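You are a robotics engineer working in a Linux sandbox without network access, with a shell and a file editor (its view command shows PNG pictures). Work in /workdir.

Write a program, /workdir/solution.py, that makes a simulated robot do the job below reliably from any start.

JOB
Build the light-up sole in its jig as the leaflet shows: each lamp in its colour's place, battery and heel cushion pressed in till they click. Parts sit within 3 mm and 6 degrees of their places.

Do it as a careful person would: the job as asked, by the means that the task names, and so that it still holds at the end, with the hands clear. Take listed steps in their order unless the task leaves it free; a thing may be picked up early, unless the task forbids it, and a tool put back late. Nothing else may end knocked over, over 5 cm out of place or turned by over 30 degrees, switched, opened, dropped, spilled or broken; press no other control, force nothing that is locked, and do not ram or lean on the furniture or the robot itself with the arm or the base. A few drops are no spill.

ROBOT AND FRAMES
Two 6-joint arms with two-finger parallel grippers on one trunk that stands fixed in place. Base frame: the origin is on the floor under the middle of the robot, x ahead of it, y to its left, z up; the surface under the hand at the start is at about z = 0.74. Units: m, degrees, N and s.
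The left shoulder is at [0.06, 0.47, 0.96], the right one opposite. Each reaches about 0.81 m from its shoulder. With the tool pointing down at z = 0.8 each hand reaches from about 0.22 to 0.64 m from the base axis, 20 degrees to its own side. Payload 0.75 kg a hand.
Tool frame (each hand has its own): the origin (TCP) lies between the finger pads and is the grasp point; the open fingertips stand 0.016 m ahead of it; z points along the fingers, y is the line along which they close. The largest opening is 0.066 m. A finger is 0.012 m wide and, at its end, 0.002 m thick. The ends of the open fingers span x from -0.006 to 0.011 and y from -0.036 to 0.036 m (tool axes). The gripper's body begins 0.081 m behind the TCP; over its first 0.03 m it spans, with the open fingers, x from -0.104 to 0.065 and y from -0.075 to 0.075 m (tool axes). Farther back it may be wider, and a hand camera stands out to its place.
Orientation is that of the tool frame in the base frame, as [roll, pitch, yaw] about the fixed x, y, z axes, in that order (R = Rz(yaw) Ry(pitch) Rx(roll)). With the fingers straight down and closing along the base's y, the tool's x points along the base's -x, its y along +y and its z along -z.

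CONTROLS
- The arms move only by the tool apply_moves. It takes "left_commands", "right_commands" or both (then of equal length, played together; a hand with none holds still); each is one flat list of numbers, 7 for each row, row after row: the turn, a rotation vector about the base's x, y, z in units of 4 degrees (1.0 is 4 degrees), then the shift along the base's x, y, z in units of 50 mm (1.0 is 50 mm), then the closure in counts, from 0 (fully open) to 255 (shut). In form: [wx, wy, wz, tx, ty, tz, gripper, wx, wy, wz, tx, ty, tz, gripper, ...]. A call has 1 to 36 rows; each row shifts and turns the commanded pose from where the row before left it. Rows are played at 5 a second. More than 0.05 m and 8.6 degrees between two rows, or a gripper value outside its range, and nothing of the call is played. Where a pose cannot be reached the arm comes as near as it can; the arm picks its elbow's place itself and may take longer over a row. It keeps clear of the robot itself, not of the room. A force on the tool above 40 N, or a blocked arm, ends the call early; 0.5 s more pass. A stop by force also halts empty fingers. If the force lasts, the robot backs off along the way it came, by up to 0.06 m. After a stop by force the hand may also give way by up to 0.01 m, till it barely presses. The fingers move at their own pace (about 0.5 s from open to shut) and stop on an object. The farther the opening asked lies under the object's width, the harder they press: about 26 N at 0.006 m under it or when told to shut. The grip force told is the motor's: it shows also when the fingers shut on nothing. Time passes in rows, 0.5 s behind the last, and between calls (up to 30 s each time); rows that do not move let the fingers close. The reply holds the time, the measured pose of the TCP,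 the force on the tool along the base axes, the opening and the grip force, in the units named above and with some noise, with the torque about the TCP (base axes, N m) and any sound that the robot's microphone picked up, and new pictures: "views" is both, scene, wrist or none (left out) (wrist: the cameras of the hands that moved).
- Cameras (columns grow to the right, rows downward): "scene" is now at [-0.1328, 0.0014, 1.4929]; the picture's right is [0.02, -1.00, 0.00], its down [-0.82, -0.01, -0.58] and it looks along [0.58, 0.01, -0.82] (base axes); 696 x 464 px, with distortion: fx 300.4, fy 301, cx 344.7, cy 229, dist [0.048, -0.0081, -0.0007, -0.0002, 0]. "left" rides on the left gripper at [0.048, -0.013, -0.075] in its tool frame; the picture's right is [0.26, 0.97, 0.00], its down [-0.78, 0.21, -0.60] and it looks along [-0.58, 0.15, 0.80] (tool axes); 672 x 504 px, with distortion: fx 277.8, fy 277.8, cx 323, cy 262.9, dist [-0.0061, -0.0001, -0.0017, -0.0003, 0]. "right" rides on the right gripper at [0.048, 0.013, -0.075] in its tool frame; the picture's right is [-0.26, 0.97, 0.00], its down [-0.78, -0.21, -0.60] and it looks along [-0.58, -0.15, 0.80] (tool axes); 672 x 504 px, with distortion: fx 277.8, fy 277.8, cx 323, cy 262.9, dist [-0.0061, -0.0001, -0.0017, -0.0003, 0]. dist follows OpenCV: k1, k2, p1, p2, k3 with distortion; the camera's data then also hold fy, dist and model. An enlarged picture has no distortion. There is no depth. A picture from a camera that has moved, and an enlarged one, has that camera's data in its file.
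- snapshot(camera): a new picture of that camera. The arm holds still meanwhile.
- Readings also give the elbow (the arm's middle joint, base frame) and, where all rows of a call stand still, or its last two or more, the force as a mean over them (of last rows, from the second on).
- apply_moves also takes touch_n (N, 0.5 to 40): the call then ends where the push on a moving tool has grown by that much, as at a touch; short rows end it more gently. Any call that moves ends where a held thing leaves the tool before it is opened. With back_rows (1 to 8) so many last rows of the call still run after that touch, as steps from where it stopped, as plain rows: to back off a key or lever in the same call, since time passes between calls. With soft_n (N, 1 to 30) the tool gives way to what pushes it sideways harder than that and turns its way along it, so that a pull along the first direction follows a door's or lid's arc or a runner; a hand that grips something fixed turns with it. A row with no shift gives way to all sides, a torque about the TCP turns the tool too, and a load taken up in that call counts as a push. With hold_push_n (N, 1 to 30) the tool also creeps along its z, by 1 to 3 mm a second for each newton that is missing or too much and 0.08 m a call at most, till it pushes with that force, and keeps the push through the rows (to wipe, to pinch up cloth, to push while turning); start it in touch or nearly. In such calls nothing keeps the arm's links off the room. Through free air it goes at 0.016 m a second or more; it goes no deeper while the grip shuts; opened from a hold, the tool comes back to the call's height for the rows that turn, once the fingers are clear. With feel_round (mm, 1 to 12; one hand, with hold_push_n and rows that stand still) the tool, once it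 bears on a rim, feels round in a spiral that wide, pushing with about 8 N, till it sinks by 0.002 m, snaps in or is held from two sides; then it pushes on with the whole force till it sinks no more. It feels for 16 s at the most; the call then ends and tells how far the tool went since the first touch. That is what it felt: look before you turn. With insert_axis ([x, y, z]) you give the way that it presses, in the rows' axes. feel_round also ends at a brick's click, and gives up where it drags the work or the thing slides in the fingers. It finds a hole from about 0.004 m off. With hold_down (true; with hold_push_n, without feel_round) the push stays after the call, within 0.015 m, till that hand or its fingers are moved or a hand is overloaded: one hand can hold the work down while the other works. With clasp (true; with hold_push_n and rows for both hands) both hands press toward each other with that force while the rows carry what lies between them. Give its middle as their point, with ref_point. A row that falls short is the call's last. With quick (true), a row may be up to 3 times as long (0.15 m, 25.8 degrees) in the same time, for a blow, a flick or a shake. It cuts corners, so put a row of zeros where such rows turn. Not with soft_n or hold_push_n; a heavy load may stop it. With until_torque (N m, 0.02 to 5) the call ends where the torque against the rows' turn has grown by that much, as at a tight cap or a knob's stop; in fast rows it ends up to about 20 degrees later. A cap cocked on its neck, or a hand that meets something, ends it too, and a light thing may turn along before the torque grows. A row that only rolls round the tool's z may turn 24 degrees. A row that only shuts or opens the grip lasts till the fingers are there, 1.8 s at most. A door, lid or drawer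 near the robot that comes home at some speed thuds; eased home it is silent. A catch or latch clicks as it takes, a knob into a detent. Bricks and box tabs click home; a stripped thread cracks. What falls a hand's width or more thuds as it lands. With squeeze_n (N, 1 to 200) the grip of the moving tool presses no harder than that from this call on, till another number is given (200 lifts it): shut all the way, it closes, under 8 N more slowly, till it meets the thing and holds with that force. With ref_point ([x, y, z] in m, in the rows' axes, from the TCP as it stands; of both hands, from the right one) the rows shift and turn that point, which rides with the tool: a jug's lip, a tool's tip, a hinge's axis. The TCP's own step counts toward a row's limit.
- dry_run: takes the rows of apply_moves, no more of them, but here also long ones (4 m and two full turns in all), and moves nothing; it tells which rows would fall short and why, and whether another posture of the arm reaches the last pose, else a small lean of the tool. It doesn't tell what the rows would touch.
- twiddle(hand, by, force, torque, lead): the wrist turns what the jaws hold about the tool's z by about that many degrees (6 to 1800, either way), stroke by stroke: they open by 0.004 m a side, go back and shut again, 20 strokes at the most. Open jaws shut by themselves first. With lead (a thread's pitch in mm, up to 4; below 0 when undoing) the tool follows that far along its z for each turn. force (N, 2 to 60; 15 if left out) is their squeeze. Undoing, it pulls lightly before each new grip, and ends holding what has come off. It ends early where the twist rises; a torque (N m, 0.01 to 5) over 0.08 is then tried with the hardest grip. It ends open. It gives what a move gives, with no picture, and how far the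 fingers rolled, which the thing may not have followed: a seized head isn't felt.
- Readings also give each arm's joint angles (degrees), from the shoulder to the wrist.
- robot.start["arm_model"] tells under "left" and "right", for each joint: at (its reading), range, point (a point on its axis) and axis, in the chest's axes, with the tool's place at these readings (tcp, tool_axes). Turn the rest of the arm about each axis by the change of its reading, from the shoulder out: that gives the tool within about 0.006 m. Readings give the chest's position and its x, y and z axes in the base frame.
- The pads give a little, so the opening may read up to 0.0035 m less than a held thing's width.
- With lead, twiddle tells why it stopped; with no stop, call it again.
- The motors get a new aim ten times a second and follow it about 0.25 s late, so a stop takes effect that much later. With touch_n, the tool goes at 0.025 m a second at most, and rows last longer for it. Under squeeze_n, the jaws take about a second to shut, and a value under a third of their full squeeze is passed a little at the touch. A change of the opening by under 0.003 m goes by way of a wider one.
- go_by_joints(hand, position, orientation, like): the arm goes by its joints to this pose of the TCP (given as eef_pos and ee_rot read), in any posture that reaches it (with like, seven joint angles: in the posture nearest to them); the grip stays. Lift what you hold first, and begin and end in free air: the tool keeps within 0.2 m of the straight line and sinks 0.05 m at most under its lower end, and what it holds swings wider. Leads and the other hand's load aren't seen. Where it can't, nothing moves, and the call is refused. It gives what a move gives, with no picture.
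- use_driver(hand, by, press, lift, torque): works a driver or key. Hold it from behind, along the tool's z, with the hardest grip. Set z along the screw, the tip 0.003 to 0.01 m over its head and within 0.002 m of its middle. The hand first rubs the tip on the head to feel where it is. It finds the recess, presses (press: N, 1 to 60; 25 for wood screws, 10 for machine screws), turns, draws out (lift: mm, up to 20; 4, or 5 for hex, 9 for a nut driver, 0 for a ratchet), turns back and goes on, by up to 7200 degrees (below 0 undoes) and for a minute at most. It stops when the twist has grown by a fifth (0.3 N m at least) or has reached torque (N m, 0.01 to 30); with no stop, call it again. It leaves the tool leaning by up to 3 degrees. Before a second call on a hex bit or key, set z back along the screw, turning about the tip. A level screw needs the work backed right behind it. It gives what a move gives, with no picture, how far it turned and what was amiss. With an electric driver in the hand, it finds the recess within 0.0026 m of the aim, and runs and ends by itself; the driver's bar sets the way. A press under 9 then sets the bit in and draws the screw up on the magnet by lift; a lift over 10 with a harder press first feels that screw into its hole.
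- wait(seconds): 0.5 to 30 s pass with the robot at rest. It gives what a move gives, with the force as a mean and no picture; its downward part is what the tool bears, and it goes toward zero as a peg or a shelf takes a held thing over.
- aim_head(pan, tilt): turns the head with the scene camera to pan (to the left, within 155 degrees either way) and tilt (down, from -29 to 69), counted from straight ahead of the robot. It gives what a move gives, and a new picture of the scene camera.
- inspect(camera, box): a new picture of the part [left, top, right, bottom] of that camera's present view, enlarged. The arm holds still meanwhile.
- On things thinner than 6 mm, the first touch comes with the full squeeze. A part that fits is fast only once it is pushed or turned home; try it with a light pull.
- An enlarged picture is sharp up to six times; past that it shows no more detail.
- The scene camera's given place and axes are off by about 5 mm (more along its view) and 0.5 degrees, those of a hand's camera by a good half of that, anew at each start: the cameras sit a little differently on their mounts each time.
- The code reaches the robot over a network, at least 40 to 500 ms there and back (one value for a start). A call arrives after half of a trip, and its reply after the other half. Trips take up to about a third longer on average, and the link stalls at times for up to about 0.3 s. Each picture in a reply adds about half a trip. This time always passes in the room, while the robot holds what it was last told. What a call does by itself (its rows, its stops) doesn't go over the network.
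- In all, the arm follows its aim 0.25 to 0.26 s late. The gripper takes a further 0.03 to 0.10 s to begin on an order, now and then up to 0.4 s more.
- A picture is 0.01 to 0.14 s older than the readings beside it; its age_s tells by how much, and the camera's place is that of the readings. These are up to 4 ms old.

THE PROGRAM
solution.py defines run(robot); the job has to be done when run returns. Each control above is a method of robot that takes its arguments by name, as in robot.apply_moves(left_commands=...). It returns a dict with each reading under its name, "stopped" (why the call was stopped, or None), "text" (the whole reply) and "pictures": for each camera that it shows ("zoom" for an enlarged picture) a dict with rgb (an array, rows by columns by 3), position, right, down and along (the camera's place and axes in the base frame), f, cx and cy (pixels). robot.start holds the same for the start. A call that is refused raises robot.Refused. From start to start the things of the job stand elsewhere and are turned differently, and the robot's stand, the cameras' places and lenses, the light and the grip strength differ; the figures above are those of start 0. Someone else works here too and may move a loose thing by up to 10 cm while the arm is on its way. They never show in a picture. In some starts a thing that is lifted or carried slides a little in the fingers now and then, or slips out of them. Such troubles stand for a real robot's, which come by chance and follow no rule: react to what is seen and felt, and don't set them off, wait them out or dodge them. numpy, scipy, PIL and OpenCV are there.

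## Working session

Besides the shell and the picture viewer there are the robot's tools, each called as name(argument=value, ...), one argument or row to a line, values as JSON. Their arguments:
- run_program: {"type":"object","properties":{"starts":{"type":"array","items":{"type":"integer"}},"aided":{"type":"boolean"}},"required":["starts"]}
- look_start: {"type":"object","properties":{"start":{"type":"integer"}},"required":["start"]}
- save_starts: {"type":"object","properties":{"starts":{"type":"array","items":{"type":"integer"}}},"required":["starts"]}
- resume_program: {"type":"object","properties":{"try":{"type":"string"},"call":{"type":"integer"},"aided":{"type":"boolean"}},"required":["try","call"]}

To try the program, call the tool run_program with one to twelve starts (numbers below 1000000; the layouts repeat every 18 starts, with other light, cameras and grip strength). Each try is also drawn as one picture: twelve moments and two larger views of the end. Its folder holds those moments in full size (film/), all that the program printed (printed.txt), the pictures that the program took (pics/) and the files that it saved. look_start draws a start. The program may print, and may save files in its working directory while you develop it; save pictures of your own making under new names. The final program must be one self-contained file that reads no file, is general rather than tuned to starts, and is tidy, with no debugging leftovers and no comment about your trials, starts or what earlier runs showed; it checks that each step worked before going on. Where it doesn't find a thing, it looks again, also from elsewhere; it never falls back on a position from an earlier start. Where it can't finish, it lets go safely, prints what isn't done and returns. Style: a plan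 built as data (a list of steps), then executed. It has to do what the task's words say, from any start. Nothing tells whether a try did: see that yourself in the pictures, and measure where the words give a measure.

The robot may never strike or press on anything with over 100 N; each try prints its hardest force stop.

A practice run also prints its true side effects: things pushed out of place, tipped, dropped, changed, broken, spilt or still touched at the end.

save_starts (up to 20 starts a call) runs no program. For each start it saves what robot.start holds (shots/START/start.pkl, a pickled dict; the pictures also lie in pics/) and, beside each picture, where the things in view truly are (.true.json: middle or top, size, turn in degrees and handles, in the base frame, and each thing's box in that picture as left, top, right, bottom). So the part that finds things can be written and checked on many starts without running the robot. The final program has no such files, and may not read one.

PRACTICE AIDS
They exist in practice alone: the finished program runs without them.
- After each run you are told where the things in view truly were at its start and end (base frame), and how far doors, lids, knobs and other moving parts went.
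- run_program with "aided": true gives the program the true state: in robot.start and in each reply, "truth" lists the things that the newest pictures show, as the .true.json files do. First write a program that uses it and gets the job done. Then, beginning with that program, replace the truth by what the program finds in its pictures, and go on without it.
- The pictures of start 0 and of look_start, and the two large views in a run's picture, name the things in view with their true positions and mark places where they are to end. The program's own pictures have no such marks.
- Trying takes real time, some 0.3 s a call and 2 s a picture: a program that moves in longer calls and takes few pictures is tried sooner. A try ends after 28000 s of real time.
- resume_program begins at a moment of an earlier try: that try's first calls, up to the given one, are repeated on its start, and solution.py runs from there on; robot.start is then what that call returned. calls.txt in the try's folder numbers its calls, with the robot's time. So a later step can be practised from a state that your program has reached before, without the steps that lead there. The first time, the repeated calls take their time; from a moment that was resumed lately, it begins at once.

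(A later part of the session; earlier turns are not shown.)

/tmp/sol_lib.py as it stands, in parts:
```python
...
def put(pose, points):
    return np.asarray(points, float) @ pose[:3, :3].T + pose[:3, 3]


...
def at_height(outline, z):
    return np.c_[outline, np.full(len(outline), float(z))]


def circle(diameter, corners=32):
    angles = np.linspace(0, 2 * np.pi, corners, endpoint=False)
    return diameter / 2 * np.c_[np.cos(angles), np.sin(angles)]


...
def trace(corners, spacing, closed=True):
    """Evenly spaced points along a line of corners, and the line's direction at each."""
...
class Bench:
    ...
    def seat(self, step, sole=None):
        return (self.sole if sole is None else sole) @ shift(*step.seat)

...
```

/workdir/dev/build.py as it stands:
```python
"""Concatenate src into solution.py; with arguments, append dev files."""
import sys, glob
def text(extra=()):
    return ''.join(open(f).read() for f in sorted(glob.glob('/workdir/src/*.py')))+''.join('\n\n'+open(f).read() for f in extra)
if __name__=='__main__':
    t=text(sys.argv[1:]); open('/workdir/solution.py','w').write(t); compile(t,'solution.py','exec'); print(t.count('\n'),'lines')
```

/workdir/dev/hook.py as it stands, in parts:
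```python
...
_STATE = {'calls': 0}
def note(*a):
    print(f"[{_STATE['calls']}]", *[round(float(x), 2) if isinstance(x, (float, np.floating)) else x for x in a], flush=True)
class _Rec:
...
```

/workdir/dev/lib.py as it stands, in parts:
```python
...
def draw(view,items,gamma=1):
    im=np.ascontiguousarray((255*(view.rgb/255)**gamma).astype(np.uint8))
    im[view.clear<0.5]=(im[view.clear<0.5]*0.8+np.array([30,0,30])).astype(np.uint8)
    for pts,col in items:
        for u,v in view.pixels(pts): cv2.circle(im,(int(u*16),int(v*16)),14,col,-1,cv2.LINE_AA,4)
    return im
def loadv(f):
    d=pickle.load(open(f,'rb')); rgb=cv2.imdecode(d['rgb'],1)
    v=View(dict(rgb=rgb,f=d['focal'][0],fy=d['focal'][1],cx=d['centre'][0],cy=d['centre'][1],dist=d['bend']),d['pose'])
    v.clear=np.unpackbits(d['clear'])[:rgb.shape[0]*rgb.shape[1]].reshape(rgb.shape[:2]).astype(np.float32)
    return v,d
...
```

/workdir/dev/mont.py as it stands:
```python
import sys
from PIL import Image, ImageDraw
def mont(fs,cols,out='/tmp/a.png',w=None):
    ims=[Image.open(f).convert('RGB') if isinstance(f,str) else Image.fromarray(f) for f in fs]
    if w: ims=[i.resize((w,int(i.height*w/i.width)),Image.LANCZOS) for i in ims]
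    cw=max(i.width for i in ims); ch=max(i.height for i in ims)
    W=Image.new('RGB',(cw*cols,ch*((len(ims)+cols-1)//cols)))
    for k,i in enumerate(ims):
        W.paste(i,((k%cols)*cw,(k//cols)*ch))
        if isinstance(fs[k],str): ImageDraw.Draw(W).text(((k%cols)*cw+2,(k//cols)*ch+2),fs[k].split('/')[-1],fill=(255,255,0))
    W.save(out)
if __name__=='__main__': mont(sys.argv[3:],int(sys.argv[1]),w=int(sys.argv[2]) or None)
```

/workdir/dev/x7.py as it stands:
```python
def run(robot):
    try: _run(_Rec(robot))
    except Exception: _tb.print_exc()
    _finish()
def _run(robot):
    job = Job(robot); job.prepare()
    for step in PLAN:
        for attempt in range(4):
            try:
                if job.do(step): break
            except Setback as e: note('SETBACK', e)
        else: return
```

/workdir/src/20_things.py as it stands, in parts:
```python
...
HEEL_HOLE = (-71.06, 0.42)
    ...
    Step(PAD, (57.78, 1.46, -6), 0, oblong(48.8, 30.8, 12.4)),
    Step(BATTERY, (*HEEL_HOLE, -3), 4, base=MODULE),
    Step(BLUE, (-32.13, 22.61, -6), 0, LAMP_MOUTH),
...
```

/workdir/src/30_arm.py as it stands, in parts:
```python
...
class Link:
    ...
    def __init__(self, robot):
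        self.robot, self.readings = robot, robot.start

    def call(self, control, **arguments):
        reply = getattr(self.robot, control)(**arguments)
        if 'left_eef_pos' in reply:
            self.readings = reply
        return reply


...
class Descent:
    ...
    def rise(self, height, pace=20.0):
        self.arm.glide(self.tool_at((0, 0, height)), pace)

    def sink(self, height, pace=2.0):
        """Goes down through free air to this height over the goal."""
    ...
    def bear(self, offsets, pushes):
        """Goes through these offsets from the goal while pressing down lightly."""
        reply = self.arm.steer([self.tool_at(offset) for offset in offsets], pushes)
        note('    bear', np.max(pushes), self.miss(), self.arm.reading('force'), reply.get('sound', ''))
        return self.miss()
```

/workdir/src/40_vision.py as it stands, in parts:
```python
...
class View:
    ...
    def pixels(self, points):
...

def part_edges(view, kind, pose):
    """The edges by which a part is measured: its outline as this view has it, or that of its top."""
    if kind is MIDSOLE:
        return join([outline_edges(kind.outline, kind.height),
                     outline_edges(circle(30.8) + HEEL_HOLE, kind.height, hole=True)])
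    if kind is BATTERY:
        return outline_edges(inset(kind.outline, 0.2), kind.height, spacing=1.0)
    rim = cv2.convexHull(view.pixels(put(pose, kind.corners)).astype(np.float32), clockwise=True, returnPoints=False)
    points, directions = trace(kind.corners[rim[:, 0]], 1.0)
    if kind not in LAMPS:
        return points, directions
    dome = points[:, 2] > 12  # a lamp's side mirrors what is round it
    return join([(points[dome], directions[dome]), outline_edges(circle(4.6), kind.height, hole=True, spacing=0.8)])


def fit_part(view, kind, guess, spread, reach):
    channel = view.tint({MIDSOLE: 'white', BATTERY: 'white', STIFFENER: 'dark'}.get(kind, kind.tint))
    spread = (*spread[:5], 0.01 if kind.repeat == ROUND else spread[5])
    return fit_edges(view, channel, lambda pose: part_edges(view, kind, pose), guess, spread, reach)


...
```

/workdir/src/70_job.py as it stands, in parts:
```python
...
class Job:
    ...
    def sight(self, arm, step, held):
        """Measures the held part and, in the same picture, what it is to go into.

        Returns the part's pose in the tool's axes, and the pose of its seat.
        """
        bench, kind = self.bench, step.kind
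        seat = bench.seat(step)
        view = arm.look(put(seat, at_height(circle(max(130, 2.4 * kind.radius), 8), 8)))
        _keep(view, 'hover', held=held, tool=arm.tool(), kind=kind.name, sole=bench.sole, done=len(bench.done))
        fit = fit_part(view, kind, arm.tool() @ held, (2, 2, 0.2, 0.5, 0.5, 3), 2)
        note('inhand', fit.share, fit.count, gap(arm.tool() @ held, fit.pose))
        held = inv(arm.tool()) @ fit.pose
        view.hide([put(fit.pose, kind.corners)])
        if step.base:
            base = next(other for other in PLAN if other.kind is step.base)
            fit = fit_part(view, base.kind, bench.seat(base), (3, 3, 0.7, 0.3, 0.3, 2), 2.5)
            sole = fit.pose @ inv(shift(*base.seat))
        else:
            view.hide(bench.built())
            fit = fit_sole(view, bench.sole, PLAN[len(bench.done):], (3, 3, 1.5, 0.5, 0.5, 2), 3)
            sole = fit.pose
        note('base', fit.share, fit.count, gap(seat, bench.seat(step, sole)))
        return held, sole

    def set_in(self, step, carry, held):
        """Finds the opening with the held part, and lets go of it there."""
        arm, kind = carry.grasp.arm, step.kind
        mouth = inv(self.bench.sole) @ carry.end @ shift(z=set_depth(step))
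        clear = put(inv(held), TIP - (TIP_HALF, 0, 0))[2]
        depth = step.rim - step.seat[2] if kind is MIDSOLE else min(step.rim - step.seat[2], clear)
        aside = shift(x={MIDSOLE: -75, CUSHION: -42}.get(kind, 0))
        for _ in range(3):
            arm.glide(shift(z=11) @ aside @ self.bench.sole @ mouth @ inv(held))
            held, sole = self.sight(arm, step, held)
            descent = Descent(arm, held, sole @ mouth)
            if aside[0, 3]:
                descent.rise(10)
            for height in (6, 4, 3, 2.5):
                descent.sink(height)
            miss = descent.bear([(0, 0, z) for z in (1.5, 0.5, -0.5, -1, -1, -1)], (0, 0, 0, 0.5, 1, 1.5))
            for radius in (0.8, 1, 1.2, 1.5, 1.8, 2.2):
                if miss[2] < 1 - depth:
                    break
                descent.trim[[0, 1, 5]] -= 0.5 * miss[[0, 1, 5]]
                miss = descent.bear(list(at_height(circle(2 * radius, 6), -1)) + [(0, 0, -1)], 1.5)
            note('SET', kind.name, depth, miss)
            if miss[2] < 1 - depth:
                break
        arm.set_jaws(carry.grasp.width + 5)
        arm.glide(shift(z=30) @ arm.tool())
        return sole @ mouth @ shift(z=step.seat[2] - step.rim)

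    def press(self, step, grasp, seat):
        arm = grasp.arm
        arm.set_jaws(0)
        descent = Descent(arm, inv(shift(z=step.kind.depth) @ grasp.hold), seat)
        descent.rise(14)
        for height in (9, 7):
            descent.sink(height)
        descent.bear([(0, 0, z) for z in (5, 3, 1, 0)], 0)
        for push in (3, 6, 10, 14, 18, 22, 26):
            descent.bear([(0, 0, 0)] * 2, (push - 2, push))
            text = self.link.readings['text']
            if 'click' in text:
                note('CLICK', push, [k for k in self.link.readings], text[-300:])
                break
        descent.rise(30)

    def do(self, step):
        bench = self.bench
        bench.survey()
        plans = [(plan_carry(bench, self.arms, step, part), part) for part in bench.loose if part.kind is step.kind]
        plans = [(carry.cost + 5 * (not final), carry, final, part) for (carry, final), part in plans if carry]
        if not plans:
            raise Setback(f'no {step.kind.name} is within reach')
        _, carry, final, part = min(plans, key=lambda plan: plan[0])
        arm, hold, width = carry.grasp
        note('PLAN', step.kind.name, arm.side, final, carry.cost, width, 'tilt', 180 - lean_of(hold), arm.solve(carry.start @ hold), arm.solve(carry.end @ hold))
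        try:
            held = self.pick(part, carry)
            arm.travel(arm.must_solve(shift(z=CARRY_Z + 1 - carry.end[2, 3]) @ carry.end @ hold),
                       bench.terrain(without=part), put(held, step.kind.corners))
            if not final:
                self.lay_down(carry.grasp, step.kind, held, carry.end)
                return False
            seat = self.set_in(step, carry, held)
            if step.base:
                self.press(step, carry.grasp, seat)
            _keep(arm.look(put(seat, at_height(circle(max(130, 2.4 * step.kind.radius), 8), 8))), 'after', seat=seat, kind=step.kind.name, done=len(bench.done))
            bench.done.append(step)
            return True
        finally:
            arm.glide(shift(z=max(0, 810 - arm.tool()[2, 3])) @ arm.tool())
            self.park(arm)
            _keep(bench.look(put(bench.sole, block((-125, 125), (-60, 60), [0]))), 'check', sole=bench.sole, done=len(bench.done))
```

View /tmp/a.png

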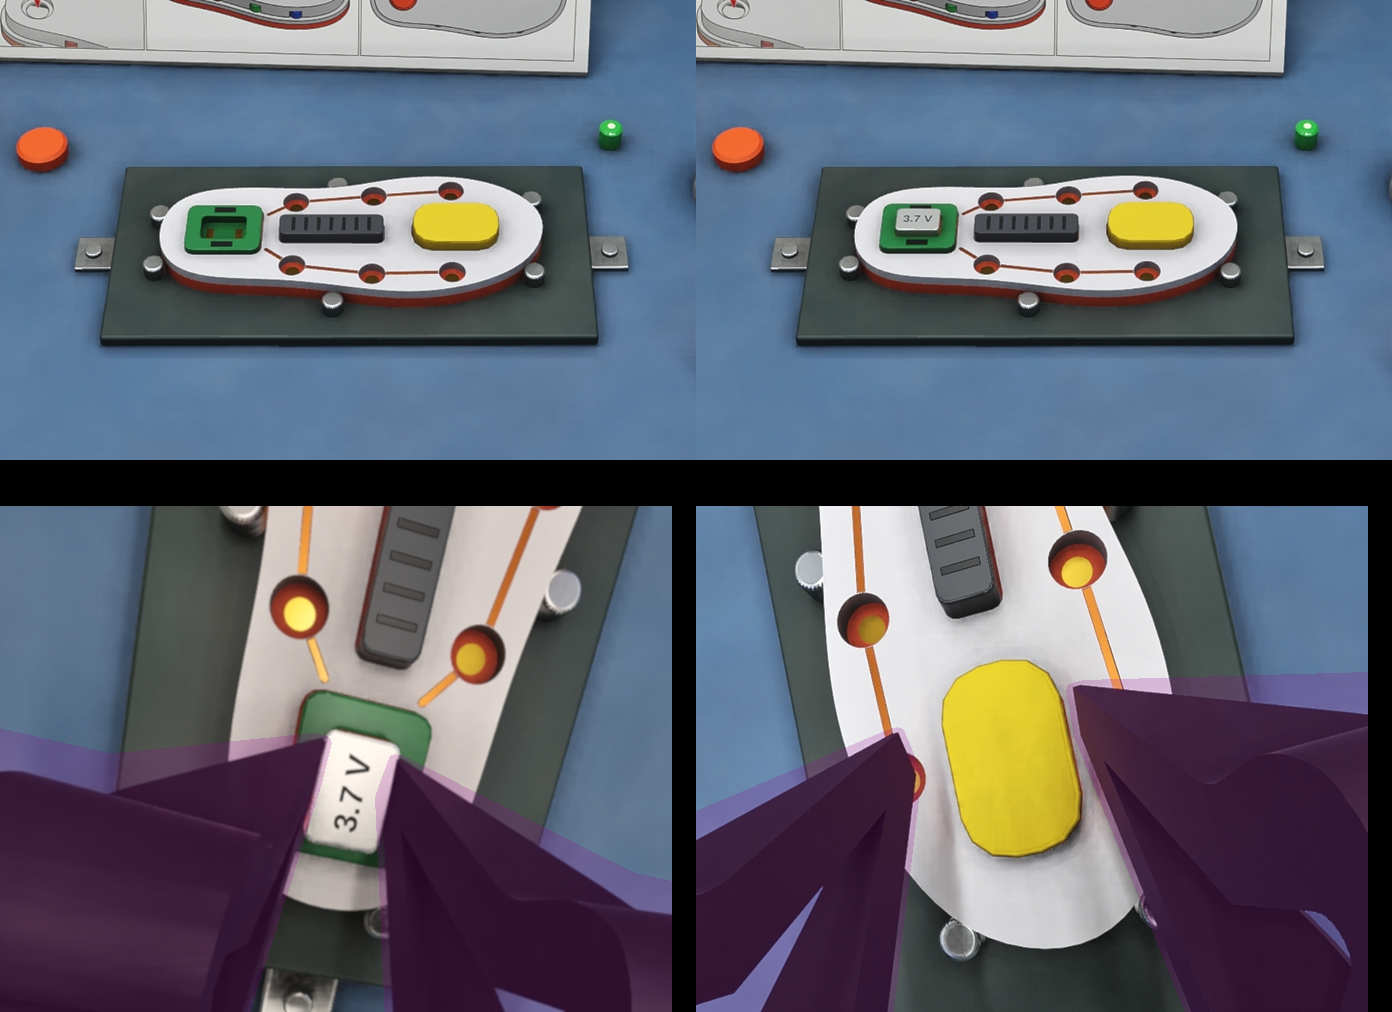

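```bash
cd /workdir; python3 - <<'E'
import re
def sub(f,a,b):
    s=open(f).read(); assert s.count(a)==1,(f,a,s.count(a)); open(f,'w').write(s.replace(a,b))
sub('src/20_things.py',"(*HEEL_HOLE, -3), 4","(*HEEL_HOLE, -1.5), 4")
sub('src/30_arm.py','''        self.robot, self.readings = robot, robot.start
''','''        self.robot, self.readings = robot, robot.start
        self.clicks = 0
''')
sub('src/30_arm.py','''            self.readings = reply
        return reply''','''            self.readings = reply
        self.clicks += any(word in str(reply.get('heard')) for word in ('click', 'snap'))
        return reply''')
sub('src/30_arm.py',"reply.get('sound', '')","reply.get('heard', '')")
sub('src/40_vision.py','''def part_edges(view, kind, pose):
    """The edges by which a part is measured: its outline as this view has it, or that of its top."""''','''def part_edges(view, kind, pose, sunk):
    """The edges by which a part is measured: its outline as this view has it, or that of its top."""''')
sub('src/40_vision.py','''    rim = cv2.convexHull(view.pixels(put(pose, kind.corners)).astype(np.float32), clockwise=True, returnPoints=False)
    points, directions = trace(kind.corners[rim[:, 0]], 1.0)''','''    corners = np.maximum(kind.corners, (-math.inf, -math.inf, sunk))
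    rim = cv2.convexHull(view.pixels(put(pose, corners)).astype(np.float32), clockwise=True, returnPoints=False)
    points, directions = trace(corners[rim[:, 0]], 1.0)''')
sub('src/40_vision.py','''def fit_part(view, kind, guess, spread, reach):
''','''def fit_part(view, kind, guess, spread, reach, sunk=0):
''')
sub('src/40_vision.py',"part_edges(view, kind, pose), guess","part_edges(view, kind, pose, sunk), guess")
sub('src/70_job.py',"(3, 3, 0.7, 0.3, 0.3, 2), 2.5)","(3, 3, 0.7, 0.3, 0.3, 2), 2.5, -base.seat[2])")
sub('src/70_job.py','''                if miss[2] < 1 - depth:
                    break
                descent.trim[[0, 1, 5]] -= 0.5 * miss[[0, 1, 5]]
                miss = descent.bear(list(at_height(circle(2 * radius, 6), -1)) + [(0, 0, -1)], 1.5)
            note('SET', kind.name, depth, miss)
            if miss[2] < 1 - depth:
                break''','''                before = miss[2]
                if before < 0.7 - depth:
                    break
                descent.trim[[0, 1, 5]] -= 0.5 * miss[[0, 1, 5]]
                miss = descent.bear(list(at_height(circle(2 * radius, 6), -1)) + [(0, 0, -1)], 1.5)
                if before - 0.3 < miss[2] < -0.55 * depth:
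                    break
            note('SET', kind.name, depth, miss)
            if miss[2] < -0.55 * depth:
                break''')
s=open('src/70_job.py').read()
a=s.index("        for height in (9, 7):"); b=s.index("        descent.rise(30)")
s=s[:a]+'''        for height in (9, 7):
            descent.sink(height)
        descent.bear([(0, 0, z) for z in (5, 3.5, 2)], 0)
        for push in (1, 2.5, 4, 6, 8, 10, 12):
            heard = self.link.clicks > clicks
            descent.bear([(0, 0, 0)] * 2, (push - 1, push))
            if heard:
                note('CLICK', push)
                break
'''+s[b:]
s=s.replace("def press(self, step, grasp, seat):","def press(self, step, grasp, seat, clicks):").replace("self.press(step, carry.grasp, seat)","self.press(step, carry.grasp, seat, clicks)").replace("            seat = self.set_in(step, carry, held)","            clicks = self.link.clicks\n            seat = self.set_in(step, carry, held)")
open('src/70_job.py','w').write(s)
sub('dev/hook.py','''            return r
''','''            if r.get('heard'): note('HEARD', r['heard'])
            return r
''')
sub('dev/hook.py','''def note(*a):
    print(f"[{_STATE['calls']}]", *[round(float(x), 2) if isinstance(x, (float, np.floating)) else x for x in a], flush=True)''','''_NOTES = open('notes.txt', 'w')
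def note(*a):
    print(f"[{_STATE['calls']}]", *[round(float(x), 2) if isinstance(x, (float, np.floating)) else x for x in a], flush=True, file=_NOTES)
    if a[0] in ('SETBACK', 'STOP'): print(f"[{_STATE['calls']}]", *a)''')
E
python3 dev/build.py dev/hook.py dev/x7.py
```

```text
1263 lines
```

run_program(
  starts=[3],
)

```text
start 3: the program ran to its end; ended at 786 s after 476 calls; force stops 0; side effects: none; picture: runs/019_start3/film.png
truly, at the start (base frame, m): flasher module middle [0.421, 0.102, 0.745], turned 93.0 degrees; sole stiffener middle [0.321, 0.323, 0.747], turned 24.0 degrees; forefoot pad middle [0.474, 0.218, 0.747], turned -115.0 degrees; lamp capsule middle [0.356, -0.269, 0.747], turned -108.0 degrees; lamp capsule middle [0.447, -0.206, 0.747], turned -166.0 degrees; lamp capsule middle [0.337, -0.081, 0.747], turned -168.0 degrees; lamp capsule middle [0.478, -0.171, 0.747], turned -153.0 degrees; lamp capsule middle [0.366, -0.232, 0.747], turned -45.0 degrees; midsole middle [0.582, -0.268, 0.748], turned -107.0 degrees; flasher battery middle [0.388, 0.339, 0.745], turned -71.0 degrees; heel cushion middle [0.636, 0.217, 0.745], turned -136.0 degrees; outsole middle [0.555, 0.03, 0.755], turned -90.0 degrees
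truly, at the end (base frame, m): flasher module middle [0.555, 0.101, 0.761], turned 90.0 degrees; sole stiffener middle [0.553, 0.041, 0.763], turned 90.0 degrees; forefoot pad middle [0.555, -0.028, 0.763], turned -90.0 degrees; lamp capsule middle [0.53, 0.062, 0.763], turned 24.0 degrees; lamp capsule middle [0.525, -0.026, 0.763], turned -154.0 degrees; lamp capsule middle [0.577, 0.062, 0.763], turned -136.0 degrees; lamp capsule middle [0.581, 0.018, 0.763], turned -102.0 degrees; lamp capsule middle [0.524, 0.018, 0.763], turned 5.0 degrees; midsole middle [0.554, 0.031, 0.77], turned -90.0 degrees; flasher battery middle [0.555, 0.101, 0.766], turned -90.0 degrees; heel cushion middle [0.554, 0.102, 0.78], turned -145.0 degrees
[372] STOP stopped in row 8 (right hand): the held thing left the tool; the commanded pose is now the measured one []
[376] SETBACK the right arm was stopped: stopped in row 8 (right hand): the held thing left the tool; the commanded pose is now the measured one
```

View /workdir/runs/019_start3/film.png

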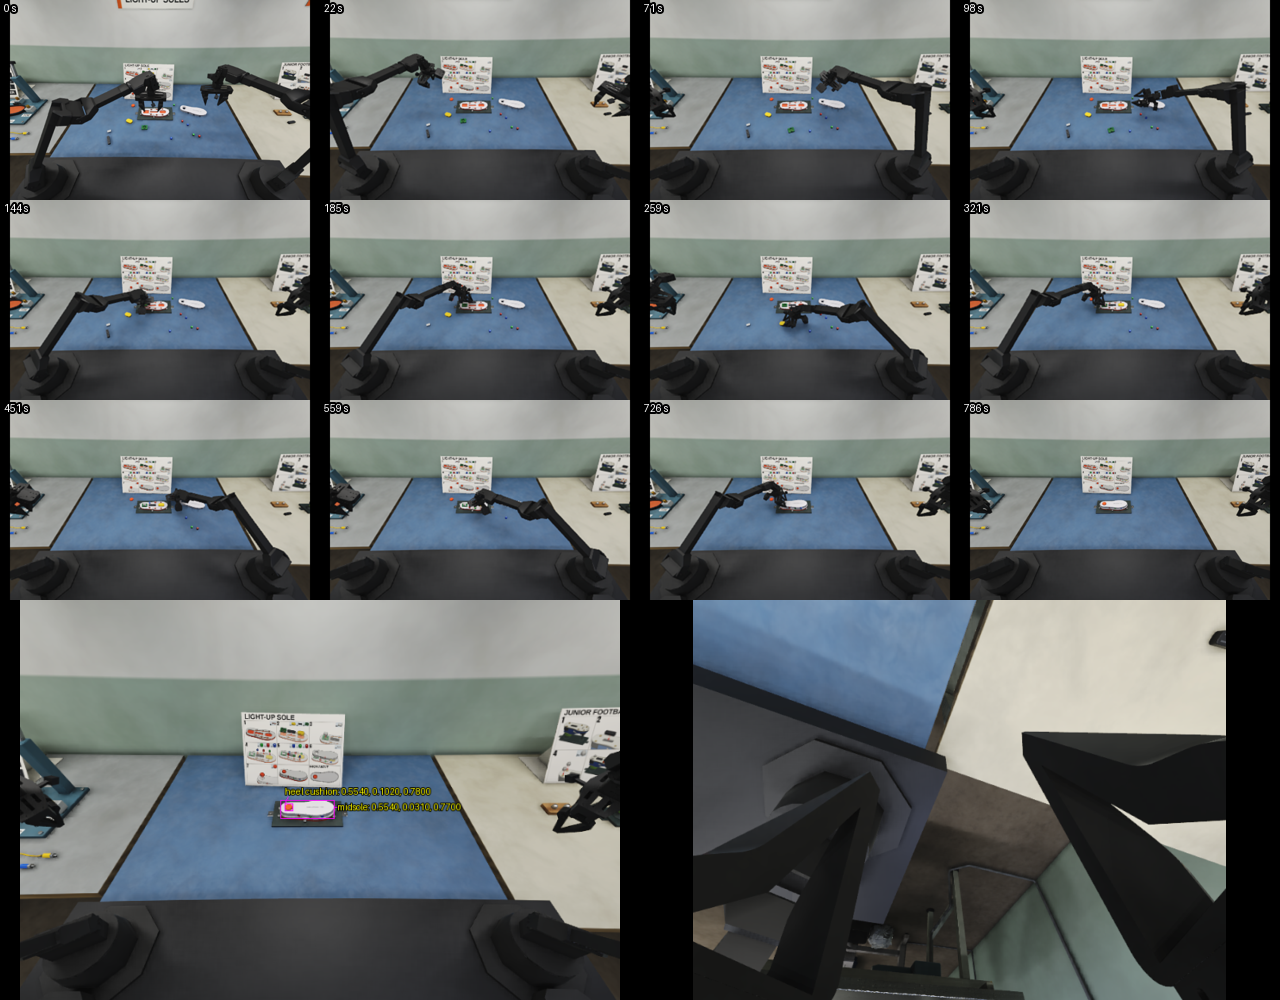

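```bash
cd /workdir; grep -v "sink\|sighting" runs/019_start3/notes.txt | cut -c1-170 | awk -F'[][]' '$2>120'
```

```text
[121] PLAN forefoot pad right True 1.35 30 tilt 38.0 [ 52.01  61.27  55.45  40.18  39.72 109.05] [ 32.37  64.85  44.49  39.21  53.53 102.31]
[123] loose forefoot pad 1.0 161 [ 0.04  0.06 -0.57  0.11  0.08 -0.02]
[133] grip forefoot pad 30 28.7 24.8
[134] held 1.0 120 [ 0.    0.85 -0.49 -0.04  0.02 -0.01]
[138] inhand 1.0 119 [-0.01  0.03 -0.25 -0.03 -0.05  0.12]
[138] base 0.99 174 [-0.25  0.57 -0.28  0.01  0.12  0.29]
[143]     bear 1.5 [-0.52 -0.59 -5.43 -0.31 -0.07  0.23] [5.5 2.9 3.5] 
[143] SET forefoot pad 6 [-0.52 -0.59 -5.43 -0.31 -0.07  0.23]
[151] PLAN battery left True 0.94 16 tilt 25.0 [  7.8   24.01 129.3   55.38  29.12  60.54] [ 29.21  58.24  51.99  25.89  59.55 108.34]
[153] loose battery 1.0 75 [-0.12 -0.17  1.11 -0.    0.01  1.98]
[163] grip battery 16 14.9 24.8
[164] held 0.97 35 [-0.22 -0.15  0.11  0.    0.01 -0.37]
[168] inhand 0.95 35 [-0.12 -0.08 -0.08 -0.03 -0.02  0.33]
[168] base 1.0 75 [-0.38  0.91 -1.36  0.04 -0.04  0.38]
[173]     bear 1.5 [-0.74  0.76 -3.    0.02 -0.17 -0.01] [ 2.7 -2.   4.8] 
[174]     bear 1.5 [-0.61  0.73 -3.29  0.02 -0.17  0.1 ] [-9.2  4.9  6.5] 
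[174] SET battery 4.73 [-0.61  0.73 -3.29  0.02 -0.17  0.1 ]
[181]     bear 0 [ 0.77 -0.82  4.76 -0.08 -0.24 -0.13] [ 4.1 -2.4  3.9] 
[182] HEARD snap
[182]     bear 1 [ 0.31 -0.34  1.11 -0.09 -0.24 -0.02] [-3.6  1.5  6.5] snap
[183]     bear 2.5 [ 0.59 -0.35  0.52 -0.11 -0.34 -0.02] [ 7.3 -4.1  9.5] 
[183] CLICK 2.5
[190] PLAN blue lamp left True 1.44 14 tilt 25.0 [  66.84   53.07   67.05  -17.15   38.75 -141.42] [  42.39   62.39   44.41  -15.95   53.03 -139.86]
[193] loose blue lamp 1.0 50 [ 0.04 -0.1   1.15 -0.03  0.05 -0.  ]
[198] grip blue lamp 14 12.8 25.0
[199] held 1.0 36 [-0.05 -0.44  0.01  0.    0.    0.  ]
[203] inhand 0.33 12 [ 0.26 -0.32  0.    0.01  0.    0.  ]
[203] base 1.0 204 [ 0.07  0.83 -0.22  0.06  0.14  0.25]
[208]     bear 1.5 [-0.17  0.09 -2.07 -0.2  -0.02  0.23] [-12.8  11.8   3.9] 
[209]     bear 1.5 [-0.22  0.11 -2.51 -0.16 -0.01  0.14] [-11.3  11.4   5.1] 
[210]     bear 1.5 [-0.4  -0.28 -4.88 -0.34  0.12 -0.07] [ 13.9 -12.6   5.2] 
[210] SET blue lamp 5.35 [-0.4  -0.28 -4.88 -0.34  0.12 -0.07]
[218] PLAN red lamp right True 2.81 14 tilt 38.0 [ 49.99  43.12  94.65 -57.68  41.92 -67.14] [  46.54   65.59   42.99  -17.64   34.07 -153.72]
[221] loose red lamp 1.0 47 [-0.82 -0.36  0.52  0.01 -0.01  0.  ]
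[227] grip red lamp 14 12.3 24.7
[228] held 1.0 28 [ 0.07 -0.06  0.01  0.   -0.01  0.  ]
[232] inhand 1.0 29 [-0.18  0.06  0.    0.05 -0.05 -0.  ]
[232] base 1.0 57 [-0.33  0.3   0.25  0.05 -0.01  0.15]
[237]     bear 1.5 [-0.42 -0.16 -4.91 -0.01  0.39 -0.31] [-13.5 -16.3   5. ] 
[238]     bear 1.5 [ 0.08  0.45 -6.57 -0.02  0.14  0.26] [-1.3 -2.5  5.1] 
[238] SET red lamp 5.91 [ 0.08  0.45 -6.57 -0.02  0.14  0.26]
[246] PLAN green lamp right True 2.17 14 tilt 38.0 [  35.76   60.51   57.14  -31.81   29.33 -132.39] [  47.32   63.     48.3   -34.23   40.26 -123.51]
[248] loose green lamp 0.98 44 [-0.62 -0.62  0.15 -0.01  0.01  0.  ]
[253] grip green lamp 14 12.8 24.9
[254] held 0.9 27 [ 1.43  0.45  0.02  0.   -0.01  0.  ]
[258] inhand 0.67 20 [ 0.36  0.1   0.    0.   -0.   -0.  ]
[258] base 1.0 85 [-0.18 -0.11 -0.34  0.03 -0.2   0.04]
[263]     bear 1.5 [-0.55  0.19 -3.8   0.21  0.11  0.13] [3.5 2.7 3.5] 
[264]     bear 1.5 [-0.64 -0.18 -6.09  0.12  0.12  0.38] [ -9.8 -12.7   6.4] 
[264] SET green lamp 6 [-0.64 -0.18 -6.09  0.12  0.12  0.38]
[272] PLAN red lamp right True 2.27 14 tilt 43.0 [ 47.58  47.3   88.64 -21.93  81.08 -22.96] [  53.81   63.06   50.68  -33.75   28.25 -133.4 ]
[274] loose red lamp 1.0 45 [-0.33  0.57  0.5  -0.01  0.    0.  ]
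[281] grip red lamp 14 12.8 25.4
[282] held 1.0 29 [ 0.15  0.56  0.01 -0.02  0.    0.  ]
[286] inhand 1.0 30 [-0.09  0.01  0.01  0.06 -0.05 -0.  ]
[286] base 0.96 138 [ 0.07 -0.26 -0.25  0.05 -0.11 -0.51]
[291]     bear 1.5 [-0.26  0.01 -2.15 -0.17  0.02  0.05] [-5.1 -7.5  5.6] 
[292]     bear 1.5 [-0.41  0.53 -4.91 -0.06  0.2  -0.05] [ 0.9 -1.6  5.7] 
[292] SET red lamp 5.25 [-0.41  0.53 -4.91 -0.06  0.2  -0.05]
[300] PLAN green lamp right True 1.14 14 tilt 25.0 [ 51.16  27.69 121.19 -49.32  30.52 -67.28] [  49.52   63.13   42.93  -10.76   48.92 -156.64]
[302] loose green lamp 1.0 49 [-0.11 -0.31  0.45 -0.    0.    0.  ]
[308] grip green lamp 14 12.5 25.2
[309] held 1.0 37 [ 0.26  0.02  0.01 -0.    0.01 -0.  ]
[313] inhand 1.0 37 [-0.07 -0.04  0.   -0.03  0.01 -0.  ]
[313] base 1.0 65 [-0.14 -0.31 -0.16  0.08  0.16 -0.66]
[318]     bear 1.5 [-0.28 -0.13 -2.24 -0.02  0.07 -0.36] [-1.7 -1.7  4.7] 
[319]     bear 1.5 [-0.96 -0.21 -6.18  0.05  0.18  0.25] [-11.7 -13.9   3.1] 
[319] SET green lamp 6 [-0.96 -0.21 -6.18  0.05  0.18  0.25]
[327] PLAN blue lamp right True 0.88 14 tilt 25.0 [ 43.81  33.98 107.33 -43.16  28.63 -91.14] [  50.43   61.23   46.77  -23.02   55.78 -120.77]
[329] loose blue lamp 0.75 36 [-0.17 -0.15  0.58 -0.   -0.01 -0.  ]
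[336] grip blue lamp 14 12.6 25.3
[337] held 0.51 19 [0.38 0.03 0.02 0.   0.   0.  ]
[341] inhand 0.45 17 [ 0.14 -0.44 -0.01  0.01  0.    0.  ]
[341] base 0.95 73 [-0.82 -0.03 -0.19  0.05  0.07 -0.28]
[346]     bear 1.5 [ 0.36  0.3  -1.31 -0.06 -0.21  0.12] [ -8.1 -10.5   7.2] 
[347]     bear 1.5 [-0.31 -0.4  -3.27 -0.06  0.05  0.04] [-3.8 -4.8  5.2] 
[348]     bear 1.5 [-0.48 -0.37 -5.63 -0.15  0.21 -0.07] [-3.4 -4.5  5. ] 
[348] SET blue lamp 5.33 [-0.48 -0.37 -5.63 -0.15  0.21 -0.07]
[356] PLAN midsole right False 1.81 58.5 tilt 25.0 [ 17.8   52.36  68.69  27.67  45.49 107.61] [ 45.26  42.11  90.1   32.29  32.06 109.04]
[358] loose midsole 1.0 383 [-3.19 -0.42  0.64  0.17  0.18  0.96]
[369] grip midsole 58.5 58.2 24.7
[370] held 1.0 280 [ 0.46 -0.4   0.17  0.06  0.07 -0.32]
[372] STOP stopped in row 8 (right hand): the held thing left the tool; the commanded pose is now the measured one []
[376] SETBACK the right arm was stopped: stopped in row 8 (right hand): the held thing left the tool; the commanded pose is now the measured one
[378] PLAN midsole right False 1.81 58.5 tilt 25.0 [ 23.42  51.41  70.67  28.2   44.74 106.55] [ 45.26  42.11  90.1   32.29  32.06 109.04]
[380] loose midsole 0.97 370 [-6.2   1.86  4.08  2.05  0.17  4.46]
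[387] grip midsole 58.5 58.2 24.5
[388] held 0.93 251 [0.41 0.04 3.72 1.9  0.6  0.25]
[393]     bear 1.5 [ 1.35  1.19  1.03  0.39 -0.51 -0.07] [-4.1 -2.8  9. ] 
[400] PLAN midsole left True 2.03 58.5 tilt 25.0 [ 50.61  53.45  66.39  23.82  42.84 125.81] [ 30.36  59.97  48.49  25.27  60.69 110.34]
[403] loose midsole 1.0 271 [-1.94 -1.11  0.8   0.24  0.09  0.05]
[420] grip midsole 58.5 58.2 24.6
[421] held 1.0 209 [ 0.1  -1.46  0.33  0.03  0.13 -0.17]
[425] inhand 1.0 208 [ 0.04 -0.05 -0.08  0.02 -0.07  0.05]
[425] base 0.98 44 [-0.67  0.37 -0.04 -0.02  0.02 -0.36]
[431]     bear 1.5 [-0.68  1.07 -4.6   0.54  0.23  0.13] [-14.1   7.6   3.1] 
[432]     bear 1.5 [-0.55  1.26 -5.37  0.74  0.36 -0.03] [-18.    9.    4.3] 
[433]     bear 1.5 [ 0.09  0.44 -5.67  0.6   0.35  0.09] [-10.2   5.7   5.2] 
[433] SET midsole 9 [ 0.09  0.44 -5.67  0.6   0.35  0.09]
[441] PLAN heel cushion left True 0.76 30 tilt 25.0 [ 16.87  61.86  49.33  24.74  55.75 115.38] [ 30.13  53.7   58.43  24.2   53.58 118.52]
[443] loose heel cushion 1.0 94 [ 0.18 -0.03  2.44 -0.02  0.02  0.  ]
[451] grip heel cushion 30 28.3 25.1
[452] held 0.53 34 [ 0.17 -0.41  0.02  0.   -0.    0.  ]
[456] inhand 0.56 36 [-0.37  0.5   0.02  0.01  0.03  0.  ]
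[456] base 0.99 137 [-0.59  1.3   0.05  0.2  -0.07  0.04]
[462]     bear 1.5 [ 0.6   1.43 -3.06  0.41  0.05 -0.02] [-5.   1.6  3.9] 
[462] SET heel cushion 3.69 [ 0.6   1.43 -3.06  0.41  0.05 -0.02]
[469]     bear 0 [-0.83  0.87  1.83  0.48  0.44  0.01] [-16.1   9.6   4. ] 
[470] HEARD snap
[470]     bear 1 [ 1.94 -0.5   0.84  0.09 -0.29  0.12] [ 4.6 -2.5  6.9] snap
[471]     bear 2.5 [ 2.04 -0.44  0.56  0.08 -0.33  0.16] [ 8.6 -4.5  9.9] 
[471] CLICK 2.5
```

```bash
cd /workdir/dev; ls ../runs/019_start3/ | grep -E "check|hover|after" | tr '\n' ' '; python3 -c "
from lib import *
ims=[]
fs=sorted(glob.glob('../runs/019_start3/*check.pkl'))
for f in fs[-5:]:
    v,d=loadv(f); ims.append(draw(v,[])[100:400])
v,d=loadv(fs[-9]); ims.append(draw(v,[])[100:400])
mont(ims,2)
ims=[]
for f in ('v0203_hover','v0341_hover','v0258_hover','v0425_hover','v0456_hover','v0452_left'):
    v,d=loadv('../runs/019_start3/'+f+'.pkl'); ims.append(draw(v,[]))
mont(ims,3,'/tmp/b.png')
"; python3 - <<'E'
import pickle
L=pickle.load(open('/workdir/runs/019_start3/log.pkl','rb'))
for n,name,k,r in L[368:374]: print(n,name,r['right_eef_pos'],r['right_opening'],r['right_grasp_force'],r['right_force'],r.get('heard'),len(k.get('right_commands',[]))//7)
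E
```

```text
v0054_hover.pkl v0066_after.pkl v0069_check.pkl v0084_hover.pkl v0093_after.pkl v0096_check.pkl v0119_check.pkl v0138_hover.pkl v0146_after.pkl v0149_check.pkl v0168_hover.pkl v0185_after.pkl v0188_check.pkl v0203_hover.pkl v0213_after.pkl v0216_check.pkl v0232_hover.pkl v0241_after.pkl v0244_check.pkl v0258_hover.pkl v0267_after.pkl v0270_check.pkl v0286_hover.pkl v0295_after.pkl v0298_check.pkl v0313_hover.pkl v0322_after.pkl v0325_check.pkl v0341_hover.pkl v0351_after.pkl v0354_check.pkl v0376_check.pkl v0398_check.pkl v0425_hover.pkl v0436_after.pkl v0439_check.pkl v0456_hover.pkl v0473_after.pkl v0476_check.pkl 369 apply_moves [0.5942, -0.2268, 0.7608] 0.0582 24.7 [-5.1, -2.6, 5.6] None 3Traceback (most recent call last):
  File "<stdin>", line 3, in <module>
KeyError: 'right_eef_pos'
```

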